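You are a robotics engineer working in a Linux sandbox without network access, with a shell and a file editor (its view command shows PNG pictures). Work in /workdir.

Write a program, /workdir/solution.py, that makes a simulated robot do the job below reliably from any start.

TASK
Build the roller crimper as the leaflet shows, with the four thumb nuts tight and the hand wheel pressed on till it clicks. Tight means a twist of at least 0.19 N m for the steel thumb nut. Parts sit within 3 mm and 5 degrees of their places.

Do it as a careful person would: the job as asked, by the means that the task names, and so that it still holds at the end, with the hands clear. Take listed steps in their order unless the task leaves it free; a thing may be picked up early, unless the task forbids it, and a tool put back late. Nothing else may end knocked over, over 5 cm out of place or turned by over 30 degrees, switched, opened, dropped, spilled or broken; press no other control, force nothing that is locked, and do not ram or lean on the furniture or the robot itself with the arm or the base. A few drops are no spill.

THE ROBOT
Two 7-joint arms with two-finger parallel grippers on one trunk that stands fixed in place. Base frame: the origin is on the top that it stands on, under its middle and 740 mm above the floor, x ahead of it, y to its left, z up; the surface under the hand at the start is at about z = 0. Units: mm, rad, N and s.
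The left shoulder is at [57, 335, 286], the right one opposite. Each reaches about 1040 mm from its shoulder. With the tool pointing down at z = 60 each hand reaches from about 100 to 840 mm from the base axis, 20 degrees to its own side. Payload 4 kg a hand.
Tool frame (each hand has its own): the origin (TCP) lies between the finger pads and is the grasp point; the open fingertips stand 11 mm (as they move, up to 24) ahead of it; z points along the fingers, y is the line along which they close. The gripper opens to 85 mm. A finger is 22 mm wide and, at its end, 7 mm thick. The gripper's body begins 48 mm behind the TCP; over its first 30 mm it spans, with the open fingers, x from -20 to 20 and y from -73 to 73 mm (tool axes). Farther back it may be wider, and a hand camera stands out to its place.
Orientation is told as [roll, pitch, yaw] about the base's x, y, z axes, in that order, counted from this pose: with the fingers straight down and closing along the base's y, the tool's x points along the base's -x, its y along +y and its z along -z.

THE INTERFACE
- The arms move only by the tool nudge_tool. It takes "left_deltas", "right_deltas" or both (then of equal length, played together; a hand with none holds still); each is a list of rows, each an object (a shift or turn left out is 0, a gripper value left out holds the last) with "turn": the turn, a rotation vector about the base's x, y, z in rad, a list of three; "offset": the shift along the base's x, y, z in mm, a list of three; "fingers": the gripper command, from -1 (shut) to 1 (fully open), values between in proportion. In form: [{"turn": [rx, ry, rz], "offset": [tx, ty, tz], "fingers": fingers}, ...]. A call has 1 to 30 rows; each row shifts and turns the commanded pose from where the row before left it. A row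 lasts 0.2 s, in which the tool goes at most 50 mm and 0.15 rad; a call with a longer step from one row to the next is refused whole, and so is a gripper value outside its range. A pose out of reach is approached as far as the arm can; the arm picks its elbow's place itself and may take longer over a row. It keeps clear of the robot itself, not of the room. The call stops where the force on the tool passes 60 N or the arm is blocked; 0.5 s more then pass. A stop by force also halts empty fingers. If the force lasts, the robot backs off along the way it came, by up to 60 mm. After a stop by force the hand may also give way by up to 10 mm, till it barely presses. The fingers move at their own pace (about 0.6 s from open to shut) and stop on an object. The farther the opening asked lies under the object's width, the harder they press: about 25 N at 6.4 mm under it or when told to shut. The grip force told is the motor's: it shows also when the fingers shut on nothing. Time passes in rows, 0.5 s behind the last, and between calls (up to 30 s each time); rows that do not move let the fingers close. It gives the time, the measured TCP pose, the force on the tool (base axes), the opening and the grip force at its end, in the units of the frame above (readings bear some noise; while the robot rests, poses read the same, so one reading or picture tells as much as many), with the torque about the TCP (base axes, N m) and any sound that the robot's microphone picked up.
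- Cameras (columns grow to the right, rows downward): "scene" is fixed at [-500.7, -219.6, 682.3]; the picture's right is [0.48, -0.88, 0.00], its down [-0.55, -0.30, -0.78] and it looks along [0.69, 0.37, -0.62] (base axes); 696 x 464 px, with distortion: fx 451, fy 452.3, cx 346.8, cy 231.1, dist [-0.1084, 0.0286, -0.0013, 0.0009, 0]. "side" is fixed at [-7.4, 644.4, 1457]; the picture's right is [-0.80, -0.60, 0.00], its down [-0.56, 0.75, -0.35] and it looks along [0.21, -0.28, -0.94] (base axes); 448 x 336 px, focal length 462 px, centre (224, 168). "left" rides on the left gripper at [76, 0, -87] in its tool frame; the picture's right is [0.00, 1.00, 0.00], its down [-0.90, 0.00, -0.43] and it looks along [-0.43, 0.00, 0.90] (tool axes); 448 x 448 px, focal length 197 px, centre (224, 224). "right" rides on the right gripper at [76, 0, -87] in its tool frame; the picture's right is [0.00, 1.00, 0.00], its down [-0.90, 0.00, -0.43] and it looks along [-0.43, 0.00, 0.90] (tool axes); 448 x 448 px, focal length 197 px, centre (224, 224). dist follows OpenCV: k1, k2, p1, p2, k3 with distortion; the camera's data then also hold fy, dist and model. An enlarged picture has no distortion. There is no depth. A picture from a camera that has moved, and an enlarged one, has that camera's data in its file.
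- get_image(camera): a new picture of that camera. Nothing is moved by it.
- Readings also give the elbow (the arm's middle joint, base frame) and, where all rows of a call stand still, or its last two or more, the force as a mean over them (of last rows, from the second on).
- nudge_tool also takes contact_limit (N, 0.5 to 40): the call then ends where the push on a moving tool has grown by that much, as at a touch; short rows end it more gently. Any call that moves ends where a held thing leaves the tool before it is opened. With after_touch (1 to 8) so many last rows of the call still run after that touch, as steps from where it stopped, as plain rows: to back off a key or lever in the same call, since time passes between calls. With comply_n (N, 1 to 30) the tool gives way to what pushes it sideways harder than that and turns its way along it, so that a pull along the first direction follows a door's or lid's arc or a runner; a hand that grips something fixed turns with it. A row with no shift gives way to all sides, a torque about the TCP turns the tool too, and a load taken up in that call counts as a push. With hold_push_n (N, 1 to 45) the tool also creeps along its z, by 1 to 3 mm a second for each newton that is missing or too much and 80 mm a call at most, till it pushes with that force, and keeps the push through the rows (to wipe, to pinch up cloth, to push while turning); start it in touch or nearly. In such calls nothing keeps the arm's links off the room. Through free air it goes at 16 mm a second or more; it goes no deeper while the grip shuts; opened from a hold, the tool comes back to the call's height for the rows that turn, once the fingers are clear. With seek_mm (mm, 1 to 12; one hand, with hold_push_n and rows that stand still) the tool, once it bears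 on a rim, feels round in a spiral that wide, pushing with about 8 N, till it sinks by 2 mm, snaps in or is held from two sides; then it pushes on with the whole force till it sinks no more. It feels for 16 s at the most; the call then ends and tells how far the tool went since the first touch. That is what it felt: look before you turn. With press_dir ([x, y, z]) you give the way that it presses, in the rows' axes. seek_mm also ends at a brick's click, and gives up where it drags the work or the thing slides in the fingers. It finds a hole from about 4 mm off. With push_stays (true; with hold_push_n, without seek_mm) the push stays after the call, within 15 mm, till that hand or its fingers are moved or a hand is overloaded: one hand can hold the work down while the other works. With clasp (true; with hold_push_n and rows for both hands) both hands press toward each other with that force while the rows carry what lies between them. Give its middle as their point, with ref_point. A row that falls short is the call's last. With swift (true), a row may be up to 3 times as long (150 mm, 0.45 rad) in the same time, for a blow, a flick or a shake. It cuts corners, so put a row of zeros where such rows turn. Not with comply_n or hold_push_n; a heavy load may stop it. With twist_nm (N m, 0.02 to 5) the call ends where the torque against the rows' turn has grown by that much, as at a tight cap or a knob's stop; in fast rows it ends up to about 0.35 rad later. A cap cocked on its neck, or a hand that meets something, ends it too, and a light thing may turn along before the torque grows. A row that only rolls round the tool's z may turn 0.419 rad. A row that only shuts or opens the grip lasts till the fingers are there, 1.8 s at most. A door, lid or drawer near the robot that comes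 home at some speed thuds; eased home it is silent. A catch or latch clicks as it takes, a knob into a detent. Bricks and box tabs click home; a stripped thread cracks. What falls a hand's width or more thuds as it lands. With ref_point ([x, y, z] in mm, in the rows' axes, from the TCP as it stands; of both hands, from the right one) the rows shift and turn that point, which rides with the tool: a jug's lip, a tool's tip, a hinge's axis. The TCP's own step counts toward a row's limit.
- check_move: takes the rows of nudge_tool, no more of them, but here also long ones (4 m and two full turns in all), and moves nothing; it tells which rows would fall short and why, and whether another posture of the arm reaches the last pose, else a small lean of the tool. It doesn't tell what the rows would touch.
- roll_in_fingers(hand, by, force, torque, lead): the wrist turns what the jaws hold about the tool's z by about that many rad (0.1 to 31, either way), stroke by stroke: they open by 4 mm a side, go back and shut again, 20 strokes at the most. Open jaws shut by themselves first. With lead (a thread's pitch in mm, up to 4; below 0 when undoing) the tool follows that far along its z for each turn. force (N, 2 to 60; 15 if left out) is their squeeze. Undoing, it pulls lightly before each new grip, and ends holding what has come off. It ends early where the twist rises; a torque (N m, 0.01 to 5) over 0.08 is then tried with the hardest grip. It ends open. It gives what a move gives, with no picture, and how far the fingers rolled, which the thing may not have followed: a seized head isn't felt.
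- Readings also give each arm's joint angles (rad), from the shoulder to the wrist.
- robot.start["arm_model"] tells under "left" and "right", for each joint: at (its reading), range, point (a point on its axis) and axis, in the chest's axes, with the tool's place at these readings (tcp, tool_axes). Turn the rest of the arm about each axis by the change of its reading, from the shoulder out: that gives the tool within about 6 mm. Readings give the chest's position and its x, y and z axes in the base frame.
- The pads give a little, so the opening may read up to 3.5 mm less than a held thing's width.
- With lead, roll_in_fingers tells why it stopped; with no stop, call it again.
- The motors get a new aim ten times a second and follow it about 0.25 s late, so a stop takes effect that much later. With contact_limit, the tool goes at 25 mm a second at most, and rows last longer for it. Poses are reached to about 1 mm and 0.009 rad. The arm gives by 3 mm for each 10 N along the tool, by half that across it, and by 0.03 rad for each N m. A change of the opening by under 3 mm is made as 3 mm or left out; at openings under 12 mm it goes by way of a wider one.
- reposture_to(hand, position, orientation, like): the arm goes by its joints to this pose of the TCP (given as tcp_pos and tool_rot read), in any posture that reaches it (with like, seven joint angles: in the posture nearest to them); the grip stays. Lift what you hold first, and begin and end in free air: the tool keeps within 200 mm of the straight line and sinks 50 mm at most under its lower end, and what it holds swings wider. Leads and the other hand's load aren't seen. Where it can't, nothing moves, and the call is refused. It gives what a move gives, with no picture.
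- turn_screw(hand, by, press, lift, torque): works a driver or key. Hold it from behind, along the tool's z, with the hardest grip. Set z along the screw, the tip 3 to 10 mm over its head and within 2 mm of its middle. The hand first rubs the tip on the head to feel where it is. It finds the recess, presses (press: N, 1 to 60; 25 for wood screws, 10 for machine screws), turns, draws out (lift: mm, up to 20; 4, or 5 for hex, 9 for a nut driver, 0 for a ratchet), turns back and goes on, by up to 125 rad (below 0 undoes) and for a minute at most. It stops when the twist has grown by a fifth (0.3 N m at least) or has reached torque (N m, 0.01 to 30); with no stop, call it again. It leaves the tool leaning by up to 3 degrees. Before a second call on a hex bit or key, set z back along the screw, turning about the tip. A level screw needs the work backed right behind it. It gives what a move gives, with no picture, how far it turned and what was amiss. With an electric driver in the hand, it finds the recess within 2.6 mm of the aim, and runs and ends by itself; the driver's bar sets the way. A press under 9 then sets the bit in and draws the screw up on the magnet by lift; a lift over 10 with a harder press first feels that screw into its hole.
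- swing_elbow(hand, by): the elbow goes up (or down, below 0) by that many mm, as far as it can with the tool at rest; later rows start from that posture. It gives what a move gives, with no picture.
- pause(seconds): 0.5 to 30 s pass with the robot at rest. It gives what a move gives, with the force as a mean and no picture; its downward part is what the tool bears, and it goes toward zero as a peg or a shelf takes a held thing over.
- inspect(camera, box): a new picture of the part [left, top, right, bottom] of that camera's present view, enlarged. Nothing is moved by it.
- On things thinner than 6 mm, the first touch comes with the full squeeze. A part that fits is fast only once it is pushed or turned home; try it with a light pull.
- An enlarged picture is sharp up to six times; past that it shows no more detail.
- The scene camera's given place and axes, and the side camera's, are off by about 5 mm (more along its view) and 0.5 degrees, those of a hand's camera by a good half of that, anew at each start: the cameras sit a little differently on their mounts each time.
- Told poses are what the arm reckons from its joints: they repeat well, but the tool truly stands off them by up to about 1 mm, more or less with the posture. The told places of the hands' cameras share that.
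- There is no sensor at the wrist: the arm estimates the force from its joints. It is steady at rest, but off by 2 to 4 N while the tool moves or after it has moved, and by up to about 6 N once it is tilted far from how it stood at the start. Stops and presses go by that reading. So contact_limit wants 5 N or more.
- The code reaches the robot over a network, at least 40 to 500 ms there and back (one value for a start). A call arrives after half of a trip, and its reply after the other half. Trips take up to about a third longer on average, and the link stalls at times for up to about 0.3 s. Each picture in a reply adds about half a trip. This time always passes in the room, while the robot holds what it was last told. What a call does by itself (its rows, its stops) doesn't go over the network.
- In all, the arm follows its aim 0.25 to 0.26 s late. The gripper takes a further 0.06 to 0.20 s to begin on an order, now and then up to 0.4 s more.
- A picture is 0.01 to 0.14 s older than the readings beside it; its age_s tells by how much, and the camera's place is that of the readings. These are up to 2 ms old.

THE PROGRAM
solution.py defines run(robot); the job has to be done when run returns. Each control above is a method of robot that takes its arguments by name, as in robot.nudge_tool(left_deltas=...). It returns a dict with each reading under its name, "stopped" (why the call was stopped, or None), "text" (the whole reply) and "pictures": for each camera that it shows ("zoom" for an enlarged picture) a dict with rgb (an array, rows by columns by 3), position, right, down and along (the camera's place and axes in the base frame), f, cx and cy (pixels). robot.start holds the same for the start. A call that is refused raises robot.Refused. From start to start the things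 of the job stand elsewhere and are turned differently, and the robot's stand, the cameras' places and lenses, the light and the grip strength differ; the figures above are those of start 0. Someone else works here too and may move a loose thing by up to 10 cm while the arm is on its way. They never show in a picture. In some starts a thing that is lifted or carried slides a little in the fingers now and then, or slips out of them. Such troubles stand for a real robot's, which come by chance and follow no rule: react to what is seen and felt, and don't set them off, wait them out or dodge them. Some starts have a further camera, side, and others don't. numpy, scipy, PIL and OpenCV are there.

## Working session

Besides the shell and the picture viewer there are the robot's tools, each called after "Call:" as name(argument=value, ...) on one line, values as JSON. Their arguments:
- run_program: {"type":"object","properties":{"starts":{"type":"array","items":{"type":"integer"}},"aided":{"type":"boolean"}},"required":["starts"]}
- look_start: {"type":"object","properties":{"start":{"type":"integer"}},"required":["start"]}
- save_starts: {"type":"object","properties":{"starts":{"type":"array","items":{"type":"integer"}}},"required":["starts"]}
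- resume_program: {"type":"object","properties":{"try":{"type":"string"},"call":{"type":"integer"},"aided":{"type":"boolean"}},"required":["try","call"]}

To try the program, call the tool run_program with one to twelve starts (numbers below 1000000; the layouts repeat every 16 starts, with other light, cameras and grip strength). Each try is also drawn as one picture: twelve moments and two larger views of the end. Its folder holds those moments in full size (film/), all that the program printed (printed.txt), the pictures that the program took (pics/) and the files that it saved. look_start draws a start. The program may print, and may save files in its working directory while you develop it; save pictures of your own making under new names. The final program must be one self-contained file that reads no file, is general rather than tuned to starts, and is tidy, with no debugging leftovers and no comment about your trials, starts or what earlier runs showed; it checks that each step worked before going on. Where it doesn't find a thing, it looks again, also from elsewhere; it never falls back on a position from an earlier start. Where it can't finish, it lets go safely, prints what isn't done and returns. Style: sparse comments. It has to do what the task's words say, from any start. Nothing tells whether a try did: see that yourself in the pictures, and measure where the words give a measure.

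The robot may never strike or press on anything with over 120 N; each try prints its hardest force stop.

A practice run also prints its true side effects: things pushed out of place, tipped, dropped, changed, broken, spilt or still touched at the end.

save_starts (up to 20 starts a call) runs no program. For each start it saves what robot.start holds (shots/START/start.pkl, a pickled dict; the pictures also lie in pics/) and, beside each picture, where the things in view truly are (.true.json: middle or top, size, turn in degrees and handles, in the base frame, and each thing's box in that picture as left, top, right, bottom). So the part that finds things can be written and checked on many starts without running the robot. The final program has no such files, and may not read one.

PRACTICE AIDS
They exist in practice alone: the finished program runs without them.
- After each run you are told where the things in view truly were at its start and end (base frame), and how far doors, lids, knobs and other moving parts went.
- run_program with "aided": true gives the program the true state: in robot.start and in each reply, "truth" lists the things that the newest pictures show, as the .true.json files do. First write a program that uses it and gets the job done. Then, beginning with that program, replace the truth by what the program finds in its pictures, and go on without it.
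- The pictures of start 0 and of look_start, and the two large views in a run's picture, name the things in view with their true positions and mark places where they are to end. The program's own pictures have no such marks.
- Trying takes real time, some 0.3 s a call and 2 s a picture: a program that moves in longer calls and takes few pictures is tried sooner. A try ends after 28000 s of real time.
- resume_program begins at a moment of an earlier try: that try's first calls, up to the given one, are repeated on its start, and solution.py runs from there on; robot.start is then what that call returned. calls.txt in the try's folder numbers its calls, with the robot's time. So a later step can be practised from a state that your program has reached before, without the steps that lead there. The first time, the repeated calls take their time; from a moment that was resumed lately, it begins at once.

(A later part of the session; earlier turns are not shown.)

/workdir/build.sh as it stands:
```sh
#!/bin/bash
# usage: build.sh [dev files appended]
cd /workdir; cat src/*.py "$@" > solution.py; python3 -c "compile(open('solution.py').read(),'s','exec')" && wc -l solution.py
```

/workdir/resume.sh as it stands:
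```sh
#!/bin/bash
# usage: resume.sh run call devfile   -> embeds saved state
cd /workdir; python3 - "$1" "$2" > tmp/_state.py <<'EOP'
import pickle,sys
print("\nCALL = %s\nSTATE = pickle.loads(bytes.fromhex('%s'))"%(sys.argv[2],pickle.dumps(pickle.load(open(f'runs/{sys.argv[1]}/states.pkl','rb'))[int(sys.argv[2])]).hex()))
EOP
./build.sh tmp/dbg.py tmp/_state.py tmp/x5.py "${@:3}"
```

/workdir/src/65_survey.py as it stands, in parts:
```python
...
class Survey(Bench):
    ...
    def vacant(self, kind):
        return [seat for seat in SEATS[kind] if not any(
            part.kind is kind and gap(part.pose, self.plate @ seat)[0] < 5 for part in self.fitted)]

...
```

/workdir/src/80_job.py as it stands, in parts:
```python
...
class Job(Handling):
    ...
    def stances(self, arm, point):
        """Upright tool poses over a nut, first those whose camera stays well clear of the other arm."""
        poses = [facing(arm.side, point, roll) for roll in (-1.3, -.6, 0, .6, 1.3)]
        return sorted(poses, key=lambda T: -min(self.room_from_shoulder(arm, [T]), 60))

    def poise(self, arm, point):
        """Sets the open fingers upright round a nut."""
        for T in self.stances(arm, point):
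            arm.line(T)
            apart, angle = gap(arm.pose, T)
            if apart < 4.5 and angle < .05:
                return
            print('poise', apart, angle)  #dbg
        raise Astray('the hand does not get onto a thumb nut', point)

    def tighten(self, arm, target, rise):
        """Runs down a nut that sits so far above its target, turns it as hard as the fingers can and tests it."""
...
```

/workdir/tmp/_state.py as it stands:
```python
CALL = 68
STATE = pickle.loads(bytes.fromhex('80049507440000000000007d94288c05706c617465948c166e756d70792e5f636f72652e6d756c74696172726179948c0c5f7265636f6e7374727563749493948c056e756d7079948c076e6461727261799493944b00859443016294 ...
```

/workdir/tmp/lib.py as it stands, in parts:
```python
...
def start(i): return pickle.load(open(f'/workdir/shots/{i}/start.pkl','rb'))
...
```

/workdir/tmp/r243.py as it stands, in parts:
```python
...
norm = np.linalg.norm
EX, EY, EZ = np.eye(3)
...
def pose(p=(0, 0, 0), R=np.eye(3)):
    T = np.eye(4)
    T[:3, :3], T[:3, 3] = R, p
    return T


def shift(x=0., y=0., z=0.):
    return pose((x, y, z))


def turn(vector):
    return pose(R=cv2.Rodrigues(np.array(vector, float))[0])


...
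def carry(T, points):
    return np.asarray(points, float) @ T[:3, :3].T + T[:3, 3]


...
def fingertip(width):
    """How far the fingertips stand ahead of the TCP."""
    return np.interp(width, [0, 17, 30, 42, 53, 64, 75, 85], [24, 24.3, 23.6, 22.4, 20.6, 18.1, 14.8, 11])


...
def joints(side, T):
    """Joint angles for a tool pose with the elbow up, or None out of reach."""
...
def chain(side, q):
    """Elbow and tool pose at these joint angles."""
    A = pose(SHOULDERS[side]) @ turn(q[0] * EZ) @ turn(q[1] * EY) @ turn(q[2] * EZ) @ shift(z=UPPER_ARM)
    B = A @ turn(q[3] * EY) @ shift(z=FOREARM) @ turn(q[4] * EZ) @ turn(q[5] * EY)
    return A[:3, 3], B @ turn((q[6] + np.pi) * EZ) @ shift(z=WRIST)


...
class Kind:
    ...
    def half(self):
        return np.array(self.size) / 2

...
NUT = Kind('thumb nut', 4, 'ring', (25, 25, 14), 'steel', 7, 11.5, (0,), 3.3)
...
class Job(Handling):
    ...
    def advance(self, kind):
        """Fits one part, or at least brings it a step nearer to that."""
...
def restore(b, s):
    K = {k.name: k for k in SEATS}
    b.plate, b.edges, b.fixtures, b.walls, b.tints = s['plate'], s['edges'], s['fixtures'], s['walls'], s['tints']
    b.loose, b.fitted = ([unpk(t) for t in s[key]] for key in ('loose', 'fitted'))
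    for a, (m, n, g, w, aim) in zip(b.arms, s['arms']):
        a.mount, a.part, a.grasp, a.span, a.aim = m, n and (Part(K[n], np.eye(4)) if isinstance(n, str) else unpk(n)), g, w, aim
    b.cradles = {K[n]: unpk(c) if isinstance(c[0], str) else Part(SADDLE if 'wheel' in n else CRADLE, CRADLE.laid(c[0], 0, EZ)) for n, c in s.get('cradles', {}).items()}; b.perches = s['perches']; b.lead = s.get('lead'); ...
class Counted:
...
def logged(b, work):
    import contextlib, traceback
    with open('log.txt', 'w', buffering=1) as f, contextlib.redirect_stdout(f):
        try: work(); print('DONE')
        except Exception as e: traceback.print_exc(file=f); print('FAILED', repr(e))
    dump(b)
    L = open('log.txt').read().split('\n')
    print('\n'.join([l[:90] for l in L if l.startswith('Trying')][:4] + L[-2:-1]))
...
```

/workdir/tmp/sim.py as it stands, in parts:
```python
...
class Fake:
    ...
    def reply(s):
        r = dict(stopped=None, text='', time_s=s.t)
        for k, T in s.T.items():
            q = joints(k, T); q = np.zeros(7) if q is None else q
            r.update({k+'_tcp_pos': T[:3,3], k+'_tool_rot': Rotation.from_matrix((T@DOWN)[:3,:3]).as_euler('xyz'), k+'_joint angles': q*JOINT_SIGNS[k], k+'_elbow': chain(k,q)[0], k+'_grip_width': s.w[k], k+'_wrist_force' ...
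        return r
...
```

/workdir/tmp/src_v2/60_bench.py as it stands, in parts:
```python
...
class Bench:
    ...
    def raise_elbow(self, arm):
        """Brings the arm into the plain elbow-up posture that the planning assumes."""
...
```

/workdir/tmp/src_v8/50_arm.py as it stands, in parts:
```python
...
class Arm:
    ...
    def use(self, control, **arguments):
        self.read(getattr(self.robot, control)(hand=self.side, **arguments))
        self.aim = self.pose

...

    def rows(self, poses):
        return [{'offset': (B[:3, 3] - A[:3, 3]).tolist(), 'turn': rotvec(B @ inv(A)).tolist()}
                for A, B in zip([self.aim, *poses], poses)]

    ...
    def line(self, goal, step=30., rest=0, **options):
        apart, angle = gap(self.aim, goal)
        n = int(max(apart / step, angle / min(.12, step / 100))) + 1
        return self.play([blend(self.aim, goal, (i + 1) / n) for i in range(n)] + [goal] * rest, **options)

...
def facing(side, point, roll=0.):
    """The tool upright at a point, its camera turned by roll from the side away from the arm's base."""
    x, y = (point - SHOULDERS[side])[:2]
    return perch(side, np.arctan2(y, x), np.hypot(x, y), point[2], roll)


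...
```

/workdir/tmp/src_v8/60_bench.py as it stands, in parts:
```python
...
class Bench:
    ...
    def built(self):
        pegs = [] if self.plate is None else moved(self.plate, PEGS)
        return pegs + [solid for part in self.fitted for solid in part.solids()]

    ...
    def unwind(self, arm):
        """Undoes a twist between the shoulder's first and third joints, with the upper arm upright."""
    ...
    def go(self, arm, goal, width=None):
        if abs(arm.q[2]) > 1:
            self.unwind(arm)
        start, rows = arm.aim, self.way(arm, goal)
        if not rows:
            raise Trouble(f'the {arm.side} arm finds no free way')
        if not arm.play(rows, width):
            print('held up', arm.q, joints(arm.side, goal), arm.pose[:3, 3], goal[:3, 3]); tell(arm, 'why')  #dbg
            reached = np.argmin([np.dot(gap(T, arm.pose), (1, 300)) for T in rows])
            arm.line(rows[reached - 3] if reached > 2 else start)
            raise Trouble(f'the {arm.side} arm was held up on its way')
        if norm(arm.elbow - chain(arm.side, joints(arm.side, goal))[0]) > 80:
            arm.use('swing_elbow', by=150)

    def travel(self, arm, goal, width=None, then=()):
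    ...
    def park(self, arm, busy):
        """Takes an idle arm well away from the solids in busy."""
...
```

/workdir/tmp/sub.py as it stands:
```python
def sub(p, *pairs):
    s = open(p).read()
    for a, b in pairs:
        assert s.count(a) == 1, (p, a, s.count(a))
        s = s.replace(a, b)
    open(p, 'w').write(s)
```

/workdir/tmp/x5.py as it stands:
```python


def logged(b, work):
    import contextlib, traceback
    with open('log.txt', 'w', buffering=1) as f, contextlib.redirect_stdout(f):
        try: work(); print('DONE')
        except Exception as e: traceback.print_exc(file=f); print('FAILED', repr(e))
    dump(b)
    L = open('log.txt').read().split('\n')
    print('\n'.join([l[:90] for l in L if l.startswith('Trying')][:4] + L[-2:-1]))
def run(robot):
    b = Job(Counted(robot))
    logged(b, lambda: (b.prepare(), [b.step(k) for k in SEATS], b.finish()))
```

```bash
cd /workdir && n=$(grep -n "thumb nut is out of reach" runs/066_start256/log.txt | head -1 | cut -d: -f1); sed -n "$((n)),\$p" runs/066_start256/log.txt | grep -v wide | cut -c1-170 | uniq -w 11 | head -60; sed -n 1,14p runs/066_start256/log.txt | cut -c1-170; grep -n "unwind\|^plan thumb\|rolled" runs/066_start259/log.txt | head -30 | cut -c1-150
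```

```text
Trying again: the thumb nut is out of reach.
## thumb nut call 418 t 1640.9
   overview 93 []
   examine 98 thumb nut 0.12 [ 0.38 -0.04 -0.04] [557.39 271.22  95.92] [ 0.76  0.01 -0.65] askew
   overview 115 [[165.0, 410.0], [112.0, 381.0], [75.0, 441.0], [939.0, 165.0], [1032.0, 364.0]]
   examine 123 thumb nut 0.41 [0.34 0.8  0.8 ] [ 27.52 385.85  12.47] [ 1.  0. -0.] 
   overview 132 [[939.0, 165.0], [1032.0, 364.0], [35.0, 184.0], [35.0, 207.0], [-57.0, 306.0]]
   examine 140 thumb nut 0.4 [0.36 0.63 0.63] [ -7.2  356.98  12.51] [ 1. -0. -0.] 
unwind left [-0.2  -0.17  0.93  1.84  0.15  1.4  -0.2 ]
   examine 146 thumb nut 0.35 [0.4  0.37 0.37] [-10.2  357.82   9.44] [ 0.97 -0.    0.25] askew
unwind left [-0.26 -0.12 -1.07  1.8  -0.11  1.41  0.19]
   examine 152 thumb nut 0.27 [0.33 0.3  0.3 ] [916.68 136.31   8.11] [-0.96  0.    0.28] askew
   overview 155 [[1032.0, 364.0], [538.0, 680.0], [325.0, 616.0], [209.0, 573.0], [148.0, 511.0], [53.0, 415.0], [-87.0, 8.0], [-2.0, -373.0], [-69.0, -304.0]]
   examine 159 thumb nut 0.3 [0.27 0.43 0.43] [  6.19 380.61  12.58] [ 1.  0. -0.] 
Trying again: the thumb nut is not found.
## thumb nut call 543 t 1966.0
   overview 162 []
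   examine 174 thumb nut 0.71 [0.76 0.42 0.42] [-95.82  -0.14   7.  ] [-0. -0.  1.] 
plan thumb nut right [-96.  -0.   7.] 12.57 0.8 47.0 lift False [-9.  0. 20.]
   fitted 177 0.75 0.46 [ 1.14 -0.1   0.  ]
   shut 2076.9 err [-0.8 -0.8  0.5] [ 2.  4. -5.] z 27.5 F [-1.2 -0.8 -1.4] w 24.4  
pass on [274.81 -98.21   7.  ] [0. 0. 1.] 0
   STOP 2088.7 err [0. 0. 0.] [ 0. -0. -0.] z 399.6 F [-2.7  0.7 -2.1] w 0.0 stopped in row 13 (right hand): the held thing left the tool; the commanded pose is now the m
Trying again: the thumb nut slipped out of the fingers.
## thumb nut call 582 t 2088.7
   overview 178 []
Trying again: the thumb nut is not found.
## thumb nut call 673 t 2268.4
   overview 213 [[-100.0, 254.0]]
   examine 220 thumb nut 0.18 [ 0.22 -0.03 -0.03] [481.6  263.37   7.12] [0. 0. 1.] 
   overview 231 [[-100.0, 254.0], [161.0, 413.0], [109.0, 383.0], [-39.0, 306.0], [271.0, 20.0]]
   examine 235 thumb nut 0.17 [0.25 0.09 0.09] [274.79  18.68  31.49] [-1.   -0.    0.02] askew
   overview 253 [[-100.0, 254.0], [767.0, 632.0], [300.0, 375.0], [241.0, 364.0], [294.0, 439.0], [171.0, 402.0], [113.0, 386.0], [51.0, 400.0], [211.0, 559.0]]
Trying again: the thumb nut is not found.
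Traceback (most recent call last):
  File "solution.py", line 2322, in logged
    try: work(); print('DONE')
         ~~~~^^
  File "solution.py", line 2329, in <lambda>
    logged(b, lambda: (b.prepare(), [b.step(k) for k in SEATS], b.finish()))
                                     ~~~~~~^^^
  File "solution.py", line 2233, in step
    raise Trouble(f'the {kind.name} could not be fitted')
<run_path>.Trouble: the thumb nut could not be fitted
FAILED Trouble('the thumb nut could not be fitted')
calibrate left 0.99
calibrate right 0.98
   stock 0 ['depth', 'sprin', 'sprin', 'thumb'] 19
   stock 1 ['sprin', 'sprin', 'thumb'] 19
   stock 2 [] 19
## lower bearing block call 25 t 76.5
plan lower bearing block left [ 290. -310.   13.] 1.42 0.0 40.0 lift True [ 0.  0. 25.]
   fitted 3 0.91 0.95 [-0.25 -0.39 -0.  ]
   shut 100.8 err [ 0.   0.4 -0.7] [2. 3. 3.] z 37.0 F [-1.1  0.5  0.1] w 17.9  
   in hand 4 0.72 [-1.31 -0.54 -0.39] [-1.31  2.73 -8.62]
   slid 5 0.71 [-1.19 -0.47 -0.64] [-1.95  1.64 -6.44]
   plate 6 0.99 [-0.39  0.34] [0.61]
   STOP 113.5 err [0. 0. 0.] [0. 0. 0.] z 143.2 F [-0.6 -0.2 -0.7] w 17.9 stopped in row 8 (left hand): the force on the tool changed by as much as was asked; the command
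   insert 0.0 0.0 left [ 0.01  0.16 95.8 ] 113.5 err [0. 0. 0.] [0. 0. 0.] z 143.2 F [-0.6 -0.2 -0.7] w 17.9 stopped in row 8 (left hand): the force on the tool changed b
155:plan thumb nut right [343. -64.   7.] 0.01 0.0 47.0 lift True [ 0.  0. 19.]
162:   rolled 38.1 of 6.3 q [ 1.11  0.48 -0.17  1.84  0.11  0.83  1.01] 0.3 the twist at the wrist rose to the torque asked for
163:   rolled 39.6 of 6.3 q [ 1.36  0.51 -0.52  1.85  0.33  0.87  2.48] 0.45 None
164:   rolled 39.9 of 6.3 q [ 1.14  0.48 -0.21  1.84  0.13  0.84  1.54] 0.25 the twist at the wrist rose to the torque asked for
166:plan thumb nut left [ 282. -287.    7.] 0.04 0.0 47.0 lift True [ 0.  0. 19.]
174:   rolled 46.5 of 6.1 q [-0.24  0.65 -1.15  2.04  0.75  0.95  2.02] 0.45 None
175:   rolled 46.5 of 6.1 q [-0.43  0.47 -0.79  2.05  0.47  0.8   0.98] 0.25 the twist at the wrist rose to the torque asked for
177:plan thumb nut right [ 246. -131.    7.] 0.83 0.1 47.0 lift True [ 1.  1. 20.]
185:   rolled 38.3 of 6.4 q [ 1.28  0.91 -0.03  0.99  0.03  1.25  1.23] 0.3 the twist at the wrist rose to the torque asked for
186:   rolled 39.8 of 6.4 q [ 1.43  0.92 -0.37  1.    0.3   1.27  2.62] 0.45 None
187:   rolled 40.8 of 6.4 q [ 1.34  0.9  -0.16  0.99  0.13  1.25  1.75] 0.25 None
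188:   rolled 43.2 of 6.4 q [ 1.16  0.93  0.29  0.97 -0.24  1.27 -0.07] 0.3 the twist at the wrist rose to the torque asked for
189:   rolled 44.7 of 6.4 q [ 1.43  0.92 -0.37  1.    0.31  1.28  2.62] 0.45 None
190:   rolled 44.7 of 6.4 q [ 1.3   0.91 -0.05  0.99  0.04  1.25  1.32] 0.25 the twist at the wrist rose to the torque asked for
192:plan thumb nut left [  33. -179.    7.] 1.84 0.2 47.0 lift True [-2.  0. 21.]
569:unwind right [-0.21 -0.07  0.73  1.8   0.04  1.4  -0.09]
850:plan thumb nut right [ 350. -475.   12.] 7.43 0.2 47.0 lift False [-16.   0.  -2.]
1103:unwind right [-0.01 -0.07  0.28  1.81  0.02  1.39 -0.04]
1110:unwind right [ 0.31 -0.07 -0.01  1.83 -0.    1.39 -0.  ]
1606:unwind right [ 0.92 -0.13 -0.81  1.84 -0.1   1.4   0.13]
1618:unwind right [ 0.48 -0.07  0.1   1.81  0.01  1.39 -0.02]
1725:unwind right [-0.45  0.82  2.13  1.8  -0.7   1.79  1.07]
1892:unwind right [ 0.42 -0.07  0.16  1.82  0.01  1.39 -0.02]
```

View /workdir/runs/066_start256/film.png

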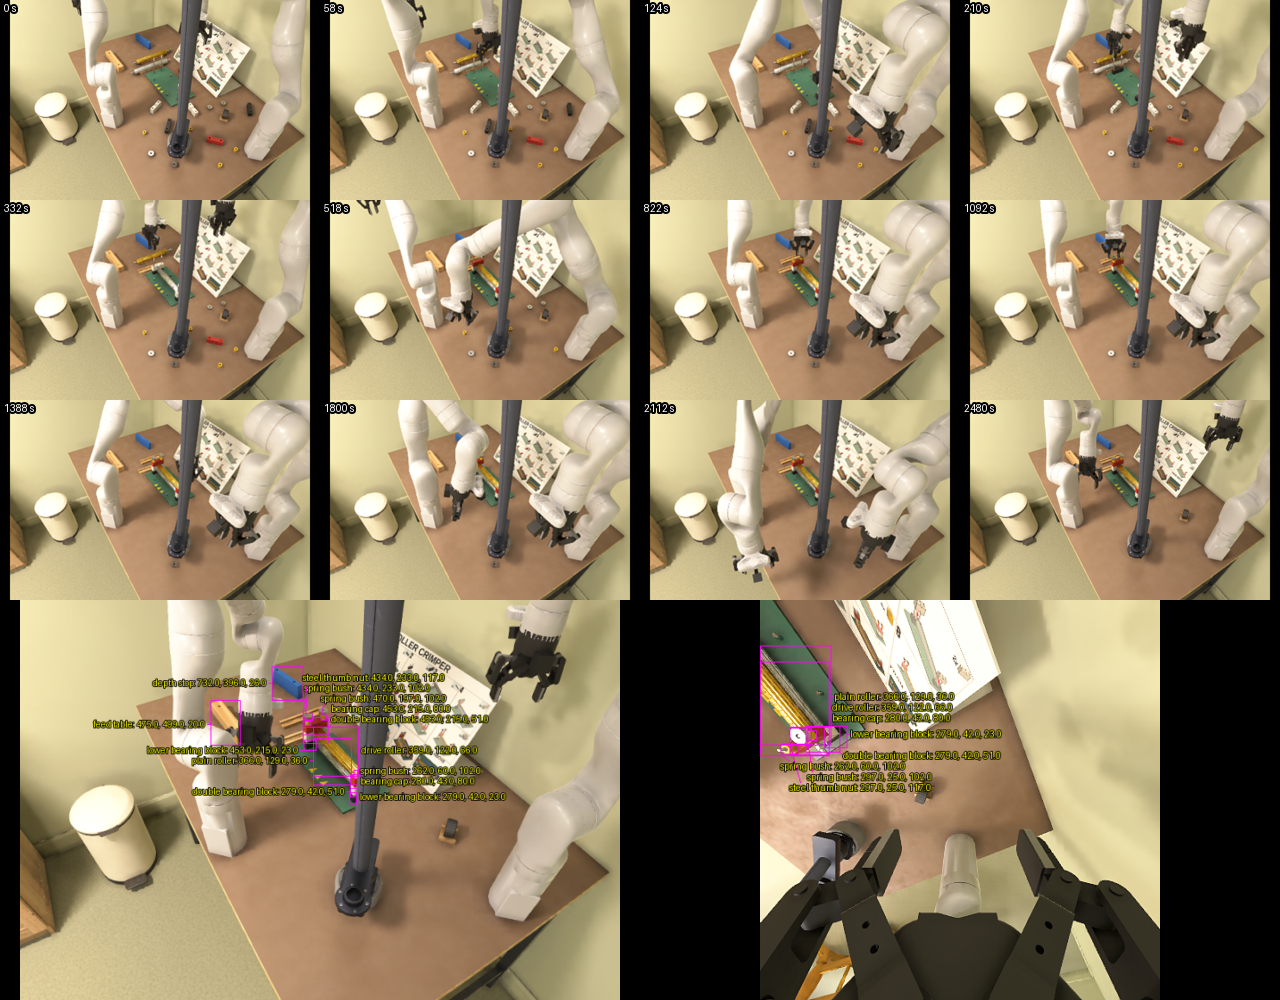

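```bash
cd /workdir && sed -n 394,418p runs/066_start259/calls.txt | cut -c1-200; ls runs/066_start259; cat > tmp/x11.py <<'EOF'


def run(robot):
    b = Job(Counted(robot, CALL)); restore(b, STATE)
    class Enough(Exception): pass
    for arm in b.arms:
        def read(reply, arm=arm, real=arm.read):
            real(reply)
            print('      r', b.robot.n, arm.side, arm.pose[:3,3].round(), arm.q, arm.elbow.round(), joints(arm.side, arm.pose), [l[:200] for l in reply['text'].split('\n') if not l.startswith(('left', 'right', 'chest', 'time'))])
            if b.robot.n > CALL + 16: raise Enough
        arm.read = read
    logged(b, lambda: b.advance(NUT))
EOF
./resume.sh 066_start259 396 tmp/x11.py
```

```text
394 1698.6 s nudge_tool
395 1710.6 s roll_in_fingers
396 1711.9 s nudge_tool
397 1723.3 s nudge_tool
398 1730.7 s nudge_tool
399 1735.0 s nudge_tool
400 1737.5 s swing_elbow
401 1738.0 s inspect
402 1739.7 s nudge_tool
403 1743.1 s nudge_tool
404 1745.2 s nudge_tool
405 1746.4 s nudge_tool
406 1748.2 s nudge_tool
407 1755.1 s nudge_tool
408 1756.5 s nudge_tool
409 1757.0 s inspect
410 1757.9 s inspect
411 1759.4 s nudge_tool
412 1761.8 s nudge_tool
413 1763.6 s nudge_tool
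414 1767.0 s nudge_tool
415 1800.7 s roll_in_fingers
416 1803.8 s nudge_tool
417 1840.0 s roll_in_fingers
418 1843.2 s nudge_tool
calls.txt
cases.pkl
film
film.png
log.pkl
log.txt
pics
printed.txt
solution.py
states.pkl
2344 solution.py
```

Call:
resume_program(try="066_start259", call=396)

```text
start 259: the program ran to its end; ended at 1764 s after 18 calls; force stops 0; side effects: none; picture: runs/067_start259/film.png
truly, at the start (base frame, mm): lower bearing block middle [163.0, -280.0, 13.0], turned 25.0 degrees; lower bearing block middle [113.0, -30.0, 13.0], turned -93.0 degrees; plain roller middle [266.0, 344.0, 23.0], turned -98.0 degrees; double bearing block middle [105.0, 144.0, 15.0], turned -138.0 degrees; double bearing block middle [386.0, -286.0, 15.0], turned -32.0 degrees; drive roller middle [318.0, 417.0, 23.0], turned -93.0 degrees; bearing cap middle [133.0, -181.0, 14.0], turned -69.0 degrees; bearing cap middle [544.0, -116.0, 14.0], turned -123.0 degrees; spring bush middle [291.0, -79.0, 8.0], turned 105.0 degrees; spring bush middle [245.0, -69.0, 8.0], turned -33.0 degrees; spring bush middle [460.0, -164.0, 8.0], turned 16.0 degrees; feed table middle [211.0, 633.0, 20.0], turned -177.0 degrees; depth stop middle [113.0, 496.0, 26.0], turned -2.0 degrees; steel thumb nut middle [36.0, -177.0, 7.0], turned 112.0 degrees; steel thumb nut middle [342.0, -65.0, 7.0], turned -98.0 degrees; steel thumb nut middle [283.0, -287.0, 7.0], turned -108.0 degrees
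truly, at the end (base frame, mm): lower bearing block middle [268.0, 272.0, 23.0], turned -90.0 degrees; lower bearing block middle [268.0, 27.0, 23.0], turned -90.0 degrees; plain roller middle [267.0, 150.0, 36.0], turned -180.0 degrees; double bearing block middle [268.0, 272.0, 51.0], turned 90.0 degrees; double bearing block middle [268.0, 27.0, 51.0], turned -90.0 degrees; drive roller middle [268.0, 140.0, 66.0], turned 180.0 degrees; bearing cap middle [268.0, 272.0, 80.0], turned -90.0 degrees; bearing cap middle [268.0, 28.0, 80.0], turned 90.0 degrees; spring bush middle [293.0, 28.0, 102.0], turned 115.0 degrees; spring bush middle [243.0, 272.0, 102.0], turned -2.0 degrees; spring bush middle [293.0, 272.0, 102.0], turned 174.0 degrees; spring bush middle [243.0, 27.0, 102.0], turned 9.0 degrees; feed table middle [211.0, 633.0, 20.0], turned -177.0 degrees; depth stop middle [113.0, 496.0, 26.0], turned -2.0 degrees; steel thumb nut middle [293.0, 272.0, 123.0], turned -79.0 degrees; steel thumb nut middle [293.0, 28.0, 117.0], turned -110.0 degrees
FAILED Enough()
```

```bash
cd /workdir; grep "^      r\|unwind\|held" runs/067_start259/log.txt | cut -c1-260;  sed -n 414,432p runs/066_start259/calls.txt | cut -c1-60 | tr '\n' ';'
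```

```text
      r 397 right [ 480. -460.  340.] [-0.12  0.31 -0.26  1.39  0.08  1.46 -0.08] [ 188. -351.  686.] [-0.3   0.31  0.    1.38 -0.    1.46  0.  ] []
      r 398 left [378. 131. 245.] [-0.13  0.28 -0.55  1.79  0.17  1.12  0.94] [171. 322. 692.] [-0.56  0.23  0.    1.81  0.01  1.11  1.1 ] []
      r 399 left [  15. -179.  109.] [-1.38  0.84 -0.72  1.51  0.78  1.16  0.81] [127.  28. 571.] [-1.78  0.71  0.    1.53  0.24  0.96  1.21] []
      r 400 left [  15. -179.  109.] [-1.73  0.71 -0.08  1.53  0.3   0.98  1.17] [ 23.  59. 606.] [-1.78  0.71  0.    1.53  0.24  0.96  1.22] []
      r 402 left [  26. -176.   73.] [-1.71  0.76 -0.08  1.57  0.33  0.88  1.15] [ 25.  43. 592.] [-1.76  0.75  0.    1.57  0.26  0.87  1.2 ] []
      r 403 left [  34. -176.   27.] [-1.7   0.83 -0.07  1.6   0.35  0.78  1.14] [ 27.  21. 569.] [-1.74  0.83  0.    1.61  0.28  0.76  1.19] []
      r 404 left [  34. -176.   28.] [-1.69  0.83 -0.07  1.61  0.35  0.77  1.14] [ 28.  22. 571.] [-1.74  0.82  0.    1.62  0.28  0.75  1.19] []
      r 405 left [  34. -176.   32.] [-1.69  0.82 -0.07  1.61  0.35  0.78  1.14] [ 28.  24. 573.] [-1.74  0.82  0.    1.61  0.28  0.76  1.2 ] []
      r 406 left [  15. -179.  110.] [-1.72  0.7  -0.09  1.53  0.3   0.97  1.17] [ 26.  60. 607.] [-1.77  0.7   0.    1.53  0.23  0.96  1.23] []
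      r 407 left [293. 273. 177.] [-0.86  0.19  0.74  2.19 -0.14  1.    0.14] [121. 270. 698.] [-0.23  0.17  0.    2.17 -0.01  0.98 -0.05] []
      r 408 left [293. 272. 161.] [-0.83  0.24  0.73  2.22 -0.18  0.94  0.18] [134. 259. 694.] [-0.23  0.21  0.    2.2  -0.01  0.92 -0.05] []
      r 411 left [294. 271. 154.] [-0.85  0.27  0.76  2.22 -0.21  0.93  0.22] [142. 247. 690.] [-0.24  0.23  0.    2.2  -0.01  0.9  -0.06] []
      r 412 left [294. 272. 144.] [-0.84  0.29  0.75  2.24 -0.23  0.9   0.24] [150. 241. 687.] [-0.23  0.25  0.    2.22 -0.01  0.87 -0.06] ["stopped in row 7 (left hand): the force on the tool changed by as much as was asked; the commanded pose now lies on the
      r 413 left [294. 272. 144.] [-0.84  0.29  0.75  2.24 -0.23  0.9   0.24] [150. 241. 687.] [-0.23  0.25  0.    2.22 -0.01  0.87 -0.06] []
      r 414 left [293. 273. 178.] [-0.88  0.2   0.77  2.19 -0.14  1.01  0.15] [121. 267. 697.] [-0.23  0.17  0.    2.17 -0.01  0.99 -0.06] []
414 1767.0 s nudge_tool;415 1800.7 s roll_in_fingers;416 1803.8 s nudge_tool;417 1840.0 s roll_in_fingers;418 1843.2 s nudge_tool;419 1877.3 s roll_in_fingers;420 1880.4 s nudge_tool;421 1915.2 s roll_in_fingers;422 1918.3 s nudge_tool;423 1952.7 s roll_in_fingers;424 1955.9 s nudge_tool;425 1996.2 s roll_in_fingers;426 1997.4 s nudge_tool;427 1998.6 s nudge_tool;428 1999.9 s nudge_tool;429 2001.1 s nudge_tool;430 2002.3 s nudge_tool;431 2003.5 s nudge_tool;432 2006.4 s nudge_tool;
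```

```bash
cd /workdir && sed -i 's/CALL + 16/CALL + 45/' tmp/x11.py && ./resume.sh 066_start259 396 tmp/x11.py
```

```text
2344 solution.py
```

Call:
resume_program(try="066_start259", call=396)

```text
start 259: the program ran to its end; ended at 1998 s after 34 calls; force stops 0; side effects: none; picture: runs/068_start259/film.png
truly, at the start (base frame, mm): lower bearing block middle [163.0, -280.0, 13.0], turned 25.0 degrees; lower bearing block middle [113.0, -30.0, 13.0], turned -93.0 degrees; plain roller middle [266.0, 344.0, 23.0], turned -98.0 degrees; double bearing block middle [105.0, 144.0, 15.0], turned -138.0 degrees; double bearing block middle [386.0, -286.0, 15.0], turned -32.0 degrees; drive roller middle [318.0, 417.0, 23.0], turned -93.0 degrees; bearing cap middle [133.0, -181.0, 14.0], turned -69.0 degrees; bearing cap middle [544.0, -116.0, 14.0], turned -123.0 degrees; spring bush middle [291.0, -79.0, 8.0], turned 105.0 degrees; spring bush middle [245.0, -69.0, 8.0], turned -33.0 degrees; spring bush middle [460.0, -164.0, 8.0], turned 16.0 degrees; feed table middle [211.0, 633.0, 20.0], turned -177.0 degrees; depth stop middle [113.0, 496.0, 26.0], turned -2.0 degrees; steel thumb nut middle [36.0, -177.0, 7.0], turned 112.0 degrees; steel thumb nut middle [342.0, -65.0, 7.0], turned -98.0 degrees; steel thumb nut middle [283.0, -287.0, 7.0], turned -108.0 degrees
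truly, at the end (base frame, mm): lower bearing block middle [267.0, 273.0, 23.0], turned -90.0 degrees; lower bearing block middle [268.0, 27.0, 23.0], turned -90.0 degrees; plain roller middle [267.0, 150.0, 36.0], turned -180.0 degrees; double bearing block middle [268.0, 273.0, 51.0], turned 90.0 degrees; double bearing block middle [268.0, 28.0, 51.0], turned -90.0 degrees; drive roller middle [268.0, 140.0, 66.0], turned -180.0 degrees; bearing cap middle [268.0, 272.0, 80.0], turned -90.0 degrees; bearing cap middle [268.0, 28.0, 80.0], turned 90.0 degrees; spring bush middle [293.0, 28.0, 102.0], turned 115.0 degrees; spring bush middle [293.0, 272.0, 102.0], turned 174.0 degrees; spring bush middle [243.0, 28.0, 102.0], turned 9.0 degrees; feed table middle [211.0, 633.0, 20.0], turned -177.0 degrees; depth stop middle [113.0, 496.0, 26.0], turned -2.0 degrees; steel thumb nut middle [293.0, 272.0, 117.0], turned -104.0 degrees; steel thumb nut middle [293.0, 28.0, 117.0], turned -110.0 degrees; steel thumb nut middle [243.0, 28.0, 117.0], turned -126.0 degrees
DONE
```

```bash
cd /workdir; grep "^      r\|unwind\|held\|poise" runs/068_start259/log.txt | tail -n +14 | cut -c1-230
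```

```text
      r 413 left [296. 272. 144.] [-0.82  0.3   0.74  2.23 -0.23  0.91  0.25] [153. 240. 686.] [-0.23  0.26  0.    2.21 -0.01  0.88 -0.05] []
      r 414 left [293. 272. 142.] [-0.64  0.12  0.44  2.39 -0.08  0.65  1.41] [106. 303. 703.] [-0.25  0.12  0.    2.38  0.01  0.64  1.29] []
      r 415 left [293. 272. 141.] [-0.03  0.14 -0.24  2.37  0.06  0.64  2.46] [116. 334. 703.] [-0.25  0.13  0.    2.38  0.    0.63  2.52] ['fingers rolled: 7.505', 'strokes: 3']
      r 416 left [291. 272. 141.] [-0.17  0.13 -0.08  2.38  0.01  0.64  1.28] [113. 327. 703.] [-0.24  0.12  0.    2.38 -0.    0.64  1.3 ] []
      r 417 left [293. 272. 140.] [ 0.84  0.69 -1.57  2.34  0.84  1.    1.48] [227. 533. 615.] [-0.23  0.14  0.    2.37 -0.02  0.64  2.55] ['fingers rolled: 7.505', 'strokes: 4']
      r 418 left [292. 272. 140.] [ 0.77  0.38 -1.25  2.35  0.55  0.75  0.65] [162. 442. 679.] [-0.25  0.13  0.    2.38  0.01  0.64  1.29] []
      r 419 left [293. 272. 140.] [ 0.81  0.59 -1.48  2.34  0.78  0.92  1.56] [210. 502. 640.] [-0.26  0.14  0.    2.37  0.02  0.64  2.48] ['fingers rolled: 7.505', 'strokes: 4']
      r 420 left [292. 273. 139.] [ 0.72  0.33 -1.15  2.36  0.47  0.7   0.76] [151. 422. 686.] [-0.24  0.13  0.    2.38  0.    0.63  1.3 ] []
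      r 421 left [293. 272. 138.] [ 0.82  0.54 -1.43  2.35  0.73  0.86  1.63] [196. 491. 650.] [-0.25  0.14  0.    2.38  0.    0.63  2.52] ['fingers rolled: 7.505', 'strokes: 4']
      r 422 left [293. 273. 138.] [ 0.67  0.3  -1.08  2.36  0.43  0.68  0.81] [147. 410. 690.] [-0.24  0.13  0.    2.39  0.01  0.62  1.29] []
      r 423 left [293. 272. 137.] [ 0.81  0.48 -1.38  2.37  0.7   0.8   1.68] [184. 475. 661.] [-0.25  0.13  0.    2.39  0.01  0.61  2.5 ] ['fingers rolled: 7.505', 'strokes: 4']
      r 424 left [293. 272. 137.] [ 0.62  0.28 -1.02  2.36  0.4   0.67  0.84] [147. 402. 691.] [-0.25  0.14  0.    2.38  0.01  0.62  1.29] []
      r 425 left [293. 272. 137.] [ 0.61  0.28 -1.    2.36  0.39  0.67  0.87] [145. 399. 692.] [-0.25  0.14  0.    2.38  0.01  0.62  1.3 ] ['fingers rolled: 0.82', 'strokes: 2', 'stopped: the twist at the wrist rose to the torque 
      r 426 left [293. 272. 137.] [ 0.6   0.27 -1.    2.36  0.38  0.67  0.86] [145. 399. 692.] [-0.25  0.14  0.    2.38  0.01  0.62  1.29] []
      r 427 left [292. 272. 137.] [ 0.8   0.46 -1.35  2.37  0.66  0.78  2.02] [177. 466. 667.] [-0.25  0.13  0.    2.39  0.    0.61  2.8 ] ['fingers rolled: 1.501', 'strokes: 2']
      r 428 left [292. 272. 135.] [ 0.53  0.25 -0.9   2.37  0.32  0.65  0.94] [140. 386. 695.] [-0.24  0.14  0.    2.39 -0.    0.61  1.3 ] []
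      r 429 left [292. 272. 135.] [ 0.53  0.25 -0.9   2.37  0.33  0.65  0.98] [141. 387. 695.] [-0.25  0.14  0.    2.39  0.    0.61  1.35] ['fingers rolled: 0.017', 'strokes: 2', 'stopped: the twist at the wrist rose to the torque
      r 430 left [295. 272. 178.] [ 0.7   0.11 -1.    2.28  0.13  0.81  1.22] [ 85. 363. 705.] [-0.24  0.04  0.    2.3   0.    0.8   1.35] []
```

```bash
cd /workdir && python3 - <<'EOF'
exec(open('tmp/sub.py').read())
sub('src/50_arm.py',
('''    def rows(self, poses):
''','''    def raise_elbow(self):
        """Swings the elbow back up where the arm has let it sink."""
        for _ in range(4):
            q, before = joints(self.side, self.pose), self.elbow[2]
            if q is None or norm(self.elbow - chain(self.side, q)[0]) < 80:
                break
            self.use('swing_elbow', by=150)
            print('elbow', before, self.elbow, self.q, self.reply['stopped'])  #dbg
            if self.elbow[2] < before + 20:
                break

    def rows(self, poses):
'''))
sub('src/60_bench.py',
('''        if abs(arm.q[2]) > 1:
            self.unwind(arm)
''','''        arm.raise_elbow()
        if abs(arm.q[2]) > 1:
            self.unwind(arm)
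'''),
('''        if norm(arm.elbow - chain(arm.side, joints(arm.side, goal))[0]) > 80:
            arm.use('swing_elbow', by=150)
''','''        arm.raise_elbow()
'''))
sub('src/80_job.py',
('''        for T in self.stances(arm, point):
            arm.line(T)
''','''        for T in self.stances(arm, point):
            arm.raise_elbow()
            arm.line(T)
'''))
EOF
cat > tmp/x11.py <<'EOF'


def run(robot):
    b = Job(Counted(robot, CALL)); restore(b, STATE)
    arm = b.arms[0]; arm.aim = arm.pose
    b.loose = [p for p in b.loose if p.kind is not NUT]
    def read(reply, real=arm.read):
        real(reply)
        print('      r', b.robot.n, arm.side, arm.pose[:3,3].round(), arm.q, arm.elbow.round(), joints(arm.side, arm.pose), [l[:200] for l in reply['text'].split('\n') if not l.startswith(('left', 'right', 'chest', 'time'))])
    arm.read = read
    def work():
        print(robot.start['text']); print(arm.q, arm.elbow)
        b.tighten(arm, b.plate @ b.vacant(NUT)[0], 0)
        arm.line(shift(z=40) @ arm.aim)
        b.park(arm, b.built())
    logged(b, work)
EOF
./resume.sh 066_start259 396 tmp/x11.py
```

```text
2360 solution.py
```

Call:
resume_program(try="066_start259", call=425)

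```text
start 259: the program ran to its end; ended at 2009 s after 10 calls; force stops 0; side effects: none; picture: runs/069_start259/film.png
truly, at the start (base frame, mm): lower bearing block middle [163.0, -280.0, 13.0], turned 25.0 degrees; lower bearing block middle [113.0, -30.0, 13.0], turned -93.0 degrees; plain roller middle [266.0, 344.0, 23.0], turned -98.0 degrees; double bearing block middle [105.0, 144.0, 15.0], turned -138.0 degrees; double bearing block middle [386.0, -286.0, 15.0], turned -32.0 degrees; drive roller middle [318.0, 417.0, 23.0], turned -93.0 degrees; bearing cap middle [133.0, -181.0, 14.0], turned -69.0 degrees; bearing cap middle [544.0, -116.0, 14.0], turned -123.0 degrees; spring bush middle [291.0, -79.0, 8.0], turned 105.0 degrees; spring bush middle [245.0, -69.0, 8.0], turned -33.0 degrees; spring bush middle [460.0, -164.0, 8.0], turned 16.0 degrees; feed table middle [211.0, 633.0, 20.0], turned -177.0 degrees; depth stop middle [113.0, 496.0, 26.0], turned -2.0 degrees; steel thumb nut middle [36.0, -177.0, 7.0], turned 112.0 degrees; steel thumb nut middle [342.0, -65.0, 7.0], turned -98.0 degrees; steel thumb nut middle [283.0, -287.0, 7.0], turned -108.0 degrees
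truly, at the end (base frame, mm): lower bearing block middle [268.0, 273.0, 23.0], turned -90.0 degrees; lower bearing block middle [268.0, 27.0, 23.0], turned -90.0 degrees; plain roller middle [267.0, 150.0, 36.0], turned 180.0 degrees; double bearing block middle [268.0, 273.0, 51.0], turned 90.0 degrees; double bearing block middle [268.0, 27.0, 51.0], turned -90.0 degrees; drive roller middle [268.0, 140.0, 66.0], turned 180.0 degrees; bearing cap middle [268.0, 272.0, 80.0], turned -90.0 degrees; bearing cap middle [268.0, 28.0, 80.0], turned 90.0 degrees; spring bush middle [293.0, 28.0, 102.0], turned 115.0 degrees; spring bush middle [243.0, 28.0, 102.0], turned 9.0 degrees; feed table middle [211.0, 633.0, 20.0], turned -177.0 degrees; depth stop middle [113.0, 496.0, 26.0], turned -2.0 degrees; steel thumb nut middle [293.0, 272.0, 117.0], turned -107.0 degrees; steel thumb nut middle [293.0, 28.0, 117.0], turned -110.0 degrees; steel thumb nut middle [243.0, 28.0, 117.0], turned -126.0 degrees; steel thumb nut middle [243.0, 272.0, 117.0], turned -166.0 degrees
FAILED Astray('the hand does not get onto a thumb nut')
```

```bash
cd /workdir; cut -c1-250 runs/069_start259/log.txt
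```

```text
time_s: 1996.2
left_tcp_pos: [291.8, 269.3, 141.1]
left_tool_rot: [0.007, -0.002, -2.024]
left_wrist_force: [-0.6, -0.2, -0.6]
left_mean force: [-0.76, -0.22, -0.61]
left_ft_torque: [0.11, -0.14, 0.04]
left_grip_width: 37.6
left_grip_force: 0.0
left_joint angles: [-0.408, 1.517, -2.288, 2.365, 0.986, 2.005, 3.058]
left_elbow: [439.1, 511.2, 312.9]
right_tcp_pos: [480.2, -460.3, 340.2]
right_tool_rot: [-0.004, -0.003, 2.845]
right_wrist_force: [0.2, 1.5, -0.4]
right_mean force: [0.21, 1.53, -0.41]
right_ft_torque: [-0.27, 0.01, 0.11]
right_grip_width: 36.4
right_grip_force: 0.0
right_joint angles: [-0.126, 0.311, 0.257, 1.384, -0.082, 1.461, 0.084]
right_elbow: [188.1, -352.2, 686.0]
chest position: [0.0, -0.0, 285.8]
chest axes: [[1.0, 0.0, 0.0], [0.0, 1.0, 0.0], [0.0, 0.0, 1.0]]
fingers rolled: 7.505
strokes: 5
[ 0.41  1.52 -2.29  2.37  0.99  2.    3.06] [439.1 511.2 312.9]
      r 397 left [292. 269. 141.] [ 0.41  1.52 -2.29  2.37  0.99  2.    3.06] [439. 511. 313.] [-0.25  0.12  0.    2.38 -0.01  0.63 -1.36] []
elbow 312.9 [439.1 511.2 312.9] [ 0.41  1.52 -2.29  2.37  0.99  2.    3.06] None
      r 398 left [290. 269. 141.] [ 0.37  1.54 -2.33  2.37  0.97  2.05  3.06] [446. 498. 301.] [-0.26  0.12  0.    2.39 -0.    0.63 -1.32] []
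poise 6.406684061515826 2.606291493087454
      r 399 left [290. 269. 141.] [ 0.37  1.55 -2.33  2.37  0.97  2.05  3.07] [446. 497. 301.] [-0.26  0.12  0.    2.39 -0.    0.63 -1.31] []
elbow 301.0 [446.2 497.  301.1] [ 0.37  1.55 -2.33  2.37  0.97  2.05  3.07] None
      r 400 left [289. 268. 141.] [ 0.37  1.54 -2.33  2.37  0.96  2.05  3.07] [447. 496. 302.] [-0.26  0.12  0.    2.39 -0.    0.63 -1.31] []
poise 7.3396684863145225 1.8882970027209967
      r 401 left [289. 268. 141.] [ 0.37  1.54 -2.33  2.37  0.96  2.05  3.07] [447. 496. 301.] [-0.26  0.12  0.    2.39 -0.    0.63 -1.31] []
elbow 302.1 [447.  495.9 300.9] [ 0.37  1.54 -2.33  2.37  0.96  2.05  3.07] None
      r 402 left [288. 268. 141.] [ 0.36  1.54 -2.33  2.38  0.96  2.05  3.07] [448. 493. 304.] [-0.27  0.11  0.    2.4   0.    0.62 -1.3 ] []
poise 8.033016164794214 1.2733129984864802
      r 403 left [288. 268. 141.] [ 0.36  1.54 -2.33  2.38  0.96  2.05  3.07] [448. 493. 304.] [-0.27  0.11  0.    2.4   0.    0.62 -1.31] []
elbow 303.9 [448.1 493.  303.9] [ 0.36  1.54 -2.33  2.38  0.96  2.05  3.07] None
      r 404 left [286. 268. 141.] [ 0.36  1.54 -2.33  2.38  0.96  2.04  3.07] [448. 492. 305.] [-0.27  0.11  0.    2.4   0.    0.62 -1.3 ] []
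poise 9.075682999240152 0.6643806184840422
      r 405 left [286. 268. 141.] [ 0.36  1.54 -2.33  2.38  0.96  2.04  3.07] [448. 492. 305.] [-0.27  0.11  0.    2.4   0.    0.62 -1.3 ] []
elbow 305.0 [448.  492.1 305. ] [ 0.36  1.54 -2.33  2.38  0.96  2.04  3.07] None
      r 406 left [288. 269. 138.] [ 0.36  1.54 -2.33  2.39  0.97  2.04  3.06] [447. 495. 302.] [-0.26  0.12  0.    2.41  0.    0.61 -1.31] []
poise 6.19449937262079 0.021196342900187917
Traceback (most recent call last):
  File "solution.py", line 2337, in logged
    try: work(); print('DONE')
         ~~~~^^
  File "solution.py", line 2357, in work
    b.tighten(arm, b.plate @ b.vacant(NUT)[0], 0)
    ~~~~~~~~~^^^^^^^^^^^^^^^^^^^^^^^^^^^^^^^^^^^^
  File "solution.py", line 2118, in tighten
    if roll(7.5, .3):
       ~~~~^^^^^^^^^
  File "solution.py", line 2106, in roll
    self.poise(arm, carry(target, (0, 0, top - NUT.bite + fingertip(NUT.size[0]))))
    ~~~~~~~~~~^^^^^^^^^^^^^^^^^^^^^^^^^^^^^^^^^^^^^^^^^^^^^^^^^^^^^^^^^^^^^^^^^^^^^
  File "solution.py", line 2099, in poise
    raise Astray('the hand does not get onto a thumb nut', point)
<run_path>.Astray: the hand does not get onto a thumb nut
FAILED Astray('the hand does not get onto a thumb nut')
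```

```bash
cd /workdir && python3 - <<'EOF'
exec(open('tmp/sub.py').read())
s=open('src/50_arm.py').read()
a=s.index('    def raise_elbow(self):'); b=s.index('    def rows(self, poses):')
s=s[:a]+'''    def relax(self):
        """Turns back a wrist that has wound past the half turn, and raises an elbow that has sunk."""
        for _ in range(7):
            q, before = joints(self.side, self.pose), self.elbow[2]
            if q is not None and abs(q[6] - self.q[6]) > np.pi:
                self.line(self.aim @ turn(-np.sign(self.q[6]) * EZ))
                print('unroll', self.q)  #dbg
                continue
            if q is not None and norm(self.elbow - chain(self.side, q)[0]) > 80:
                self.use('swing_elbow', by=150)
                print('elbow', before, self.elbow, self.q, self.reply['stopped'])  #dbg
            if self.elbow[2] < before + 20:
                break

'''+s[b:]
open('src/50_arm.py','w').write(s)
EOF
sed -i 's/raise_elbow/relax/' src/*.py
cat > tmp/x11.py <<'EOF'


def run(robot):
    b = Job(Counted(robot, CALL)); restore(b, STATE)
    arm = b.arms[0]; arm.aim = arm.pose
    b.loose = [p for p in b.loose if p.kind is not NUT]
    def read(reply, real=arm.read):
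        real(reply)
        print('      r', b.robot.n, reply['time_s'], arm.pose[:3,3].round(), arm.q, arm.elbow.round(), joints(arm.side, arm.pose)[6].round(2), [l[:100] for l in reply['text'].split('\n') if not l.startswith(('left', 'right', 'chest', 'time'))])
    arm.read = read
    def work():
        print(arm.q, arm.elbow)
        target = b.plate @ b.vacant(NUT)[0]
        b.tighten(arm, target, 0)
        # spin freely on the next stud's bush? no: on the same nut, undo and redo
        point = carry(target, (0, 0, NUT.half[2] - NUT.bite + fingertip(25)))
        for roll in (0, .6, -.6, -1.3):
            print('roll', roll)
            arm.line(facing(arm.side, point + 30 * EZ, roll)); arm.relax()
            arm.line(facing(arm.side, point, roll))
            arm.use('roll_in_fingers', by=-7.5, force=60, lead=-1)
            arm.line(facing(arm.side, point + EZ, roll), width=36)
            arm.use('roll_in_fingers', by=7.5, force=20, torque=.3, lead=1)
        arm.line(shift(z=40) @ arm.aim)
    logged(b, work)
EOF
./resume.sh 066_start259 396 tmp/x11.py
```

```text
2372 solution.py
```

Call:
resume_program(try="066_start259", call=425)

```text
start 259: the program ran to its end; ended at 2369 s after 32 calls; force stops 0; side effects: none; picture: runs/070_start259/film.png
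truly, at the start (base frame, mm): lower bearing block middle [163.0, -280.0, 13.0], turned 25.0 degrees; lower bearing block middle [113.0, -30.0, 13.0], turned -93.0 degrees; plain roller middle [266.0, 344.0, 23.0], turned -98.0 degrees; double bearing block middle [105.0, 144.0, 15.0], turned -138.0 degrees; double bearing block middle [386.0, -286.0, 15.0], turned -32.0 degrees; drive roller middle [318.0, 417.0, 23.0], turned -93.0 degrees; bearing cap middle [133.0, -181.0, 14.0], turned -69.0 degrees; bearing cap middle [544.0, -116.0, 14.0], turned -123.0 degrees; spring bush middle [291.0, -79.0, 8.0], turned 105.0 degrees; spring bush middle [245.0, -69.0, 8.0], turned -33.0 degrees; spring bush middle [460.0, -164.0, 8.0], turned 16.0 degrees; feed table middle [211.0, 633.0, 20.0], turned -177.0 degrees; depth stop middle [113.0, 496.0, 26.0], turned -2.0 degrees; steel thumb nut middle [36.0, -177.0, 7.0], turned 112.0 degrees; steel thumb nut middle [342.0, -65.0, 7.0], turned -98.0 degrees; steel thumb nut middle [283.0, -287.0, 7.0], turned -108.0 degrees
truly, at the end (base frame, mm): lower bearing block middle [268.0, 273.0, 23.0], turned -90.0 degrees; lower bearing block middle [268.0, 28.0, 23.0], turned -90.0 degrees; plain roller middle [267.0, 150.0, 36.0], turned -180.0 degrees; double bearing block middle [268.0, 273.0, 51.0], turned 90.0 degrees; double bearing block middle [268.0, 28.0, 51.0], turned -90.0 degrees; drive roller middle [268.0, 140.0, 66.0], turned -180.0 degrees; bearing cap middle [268.0, 272.0, 80.0], turned -90.0 degrees; bearing cap middle [268.0, 28.0, 80.0], turned 90.0 degrees; spring bush middle [293.0, 28.0, 102.0], turned 115.0 degrees; spring bush middle [243.0, 273.0, 102.0], turned -2.0 degrees; spring bush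 middle [293.0, 272.0, 102.0], turned 174.0 degrees; spring bush middle [243.0, 28.0, 102.0], turned 9.0 degrees; feed table middle [211.0, 633.0, 20.0], turned -177.0 degrees; depth stop middle [113.0, 496.0, 26.0], turned -2.0 degrees; steel thumb nut middle [293.0, 272.0, 117.0], turned -83.0 degrees; steel thumb nut middle [293.0, 28.0, 117.0], turned -110.0 degrees
DONE
```

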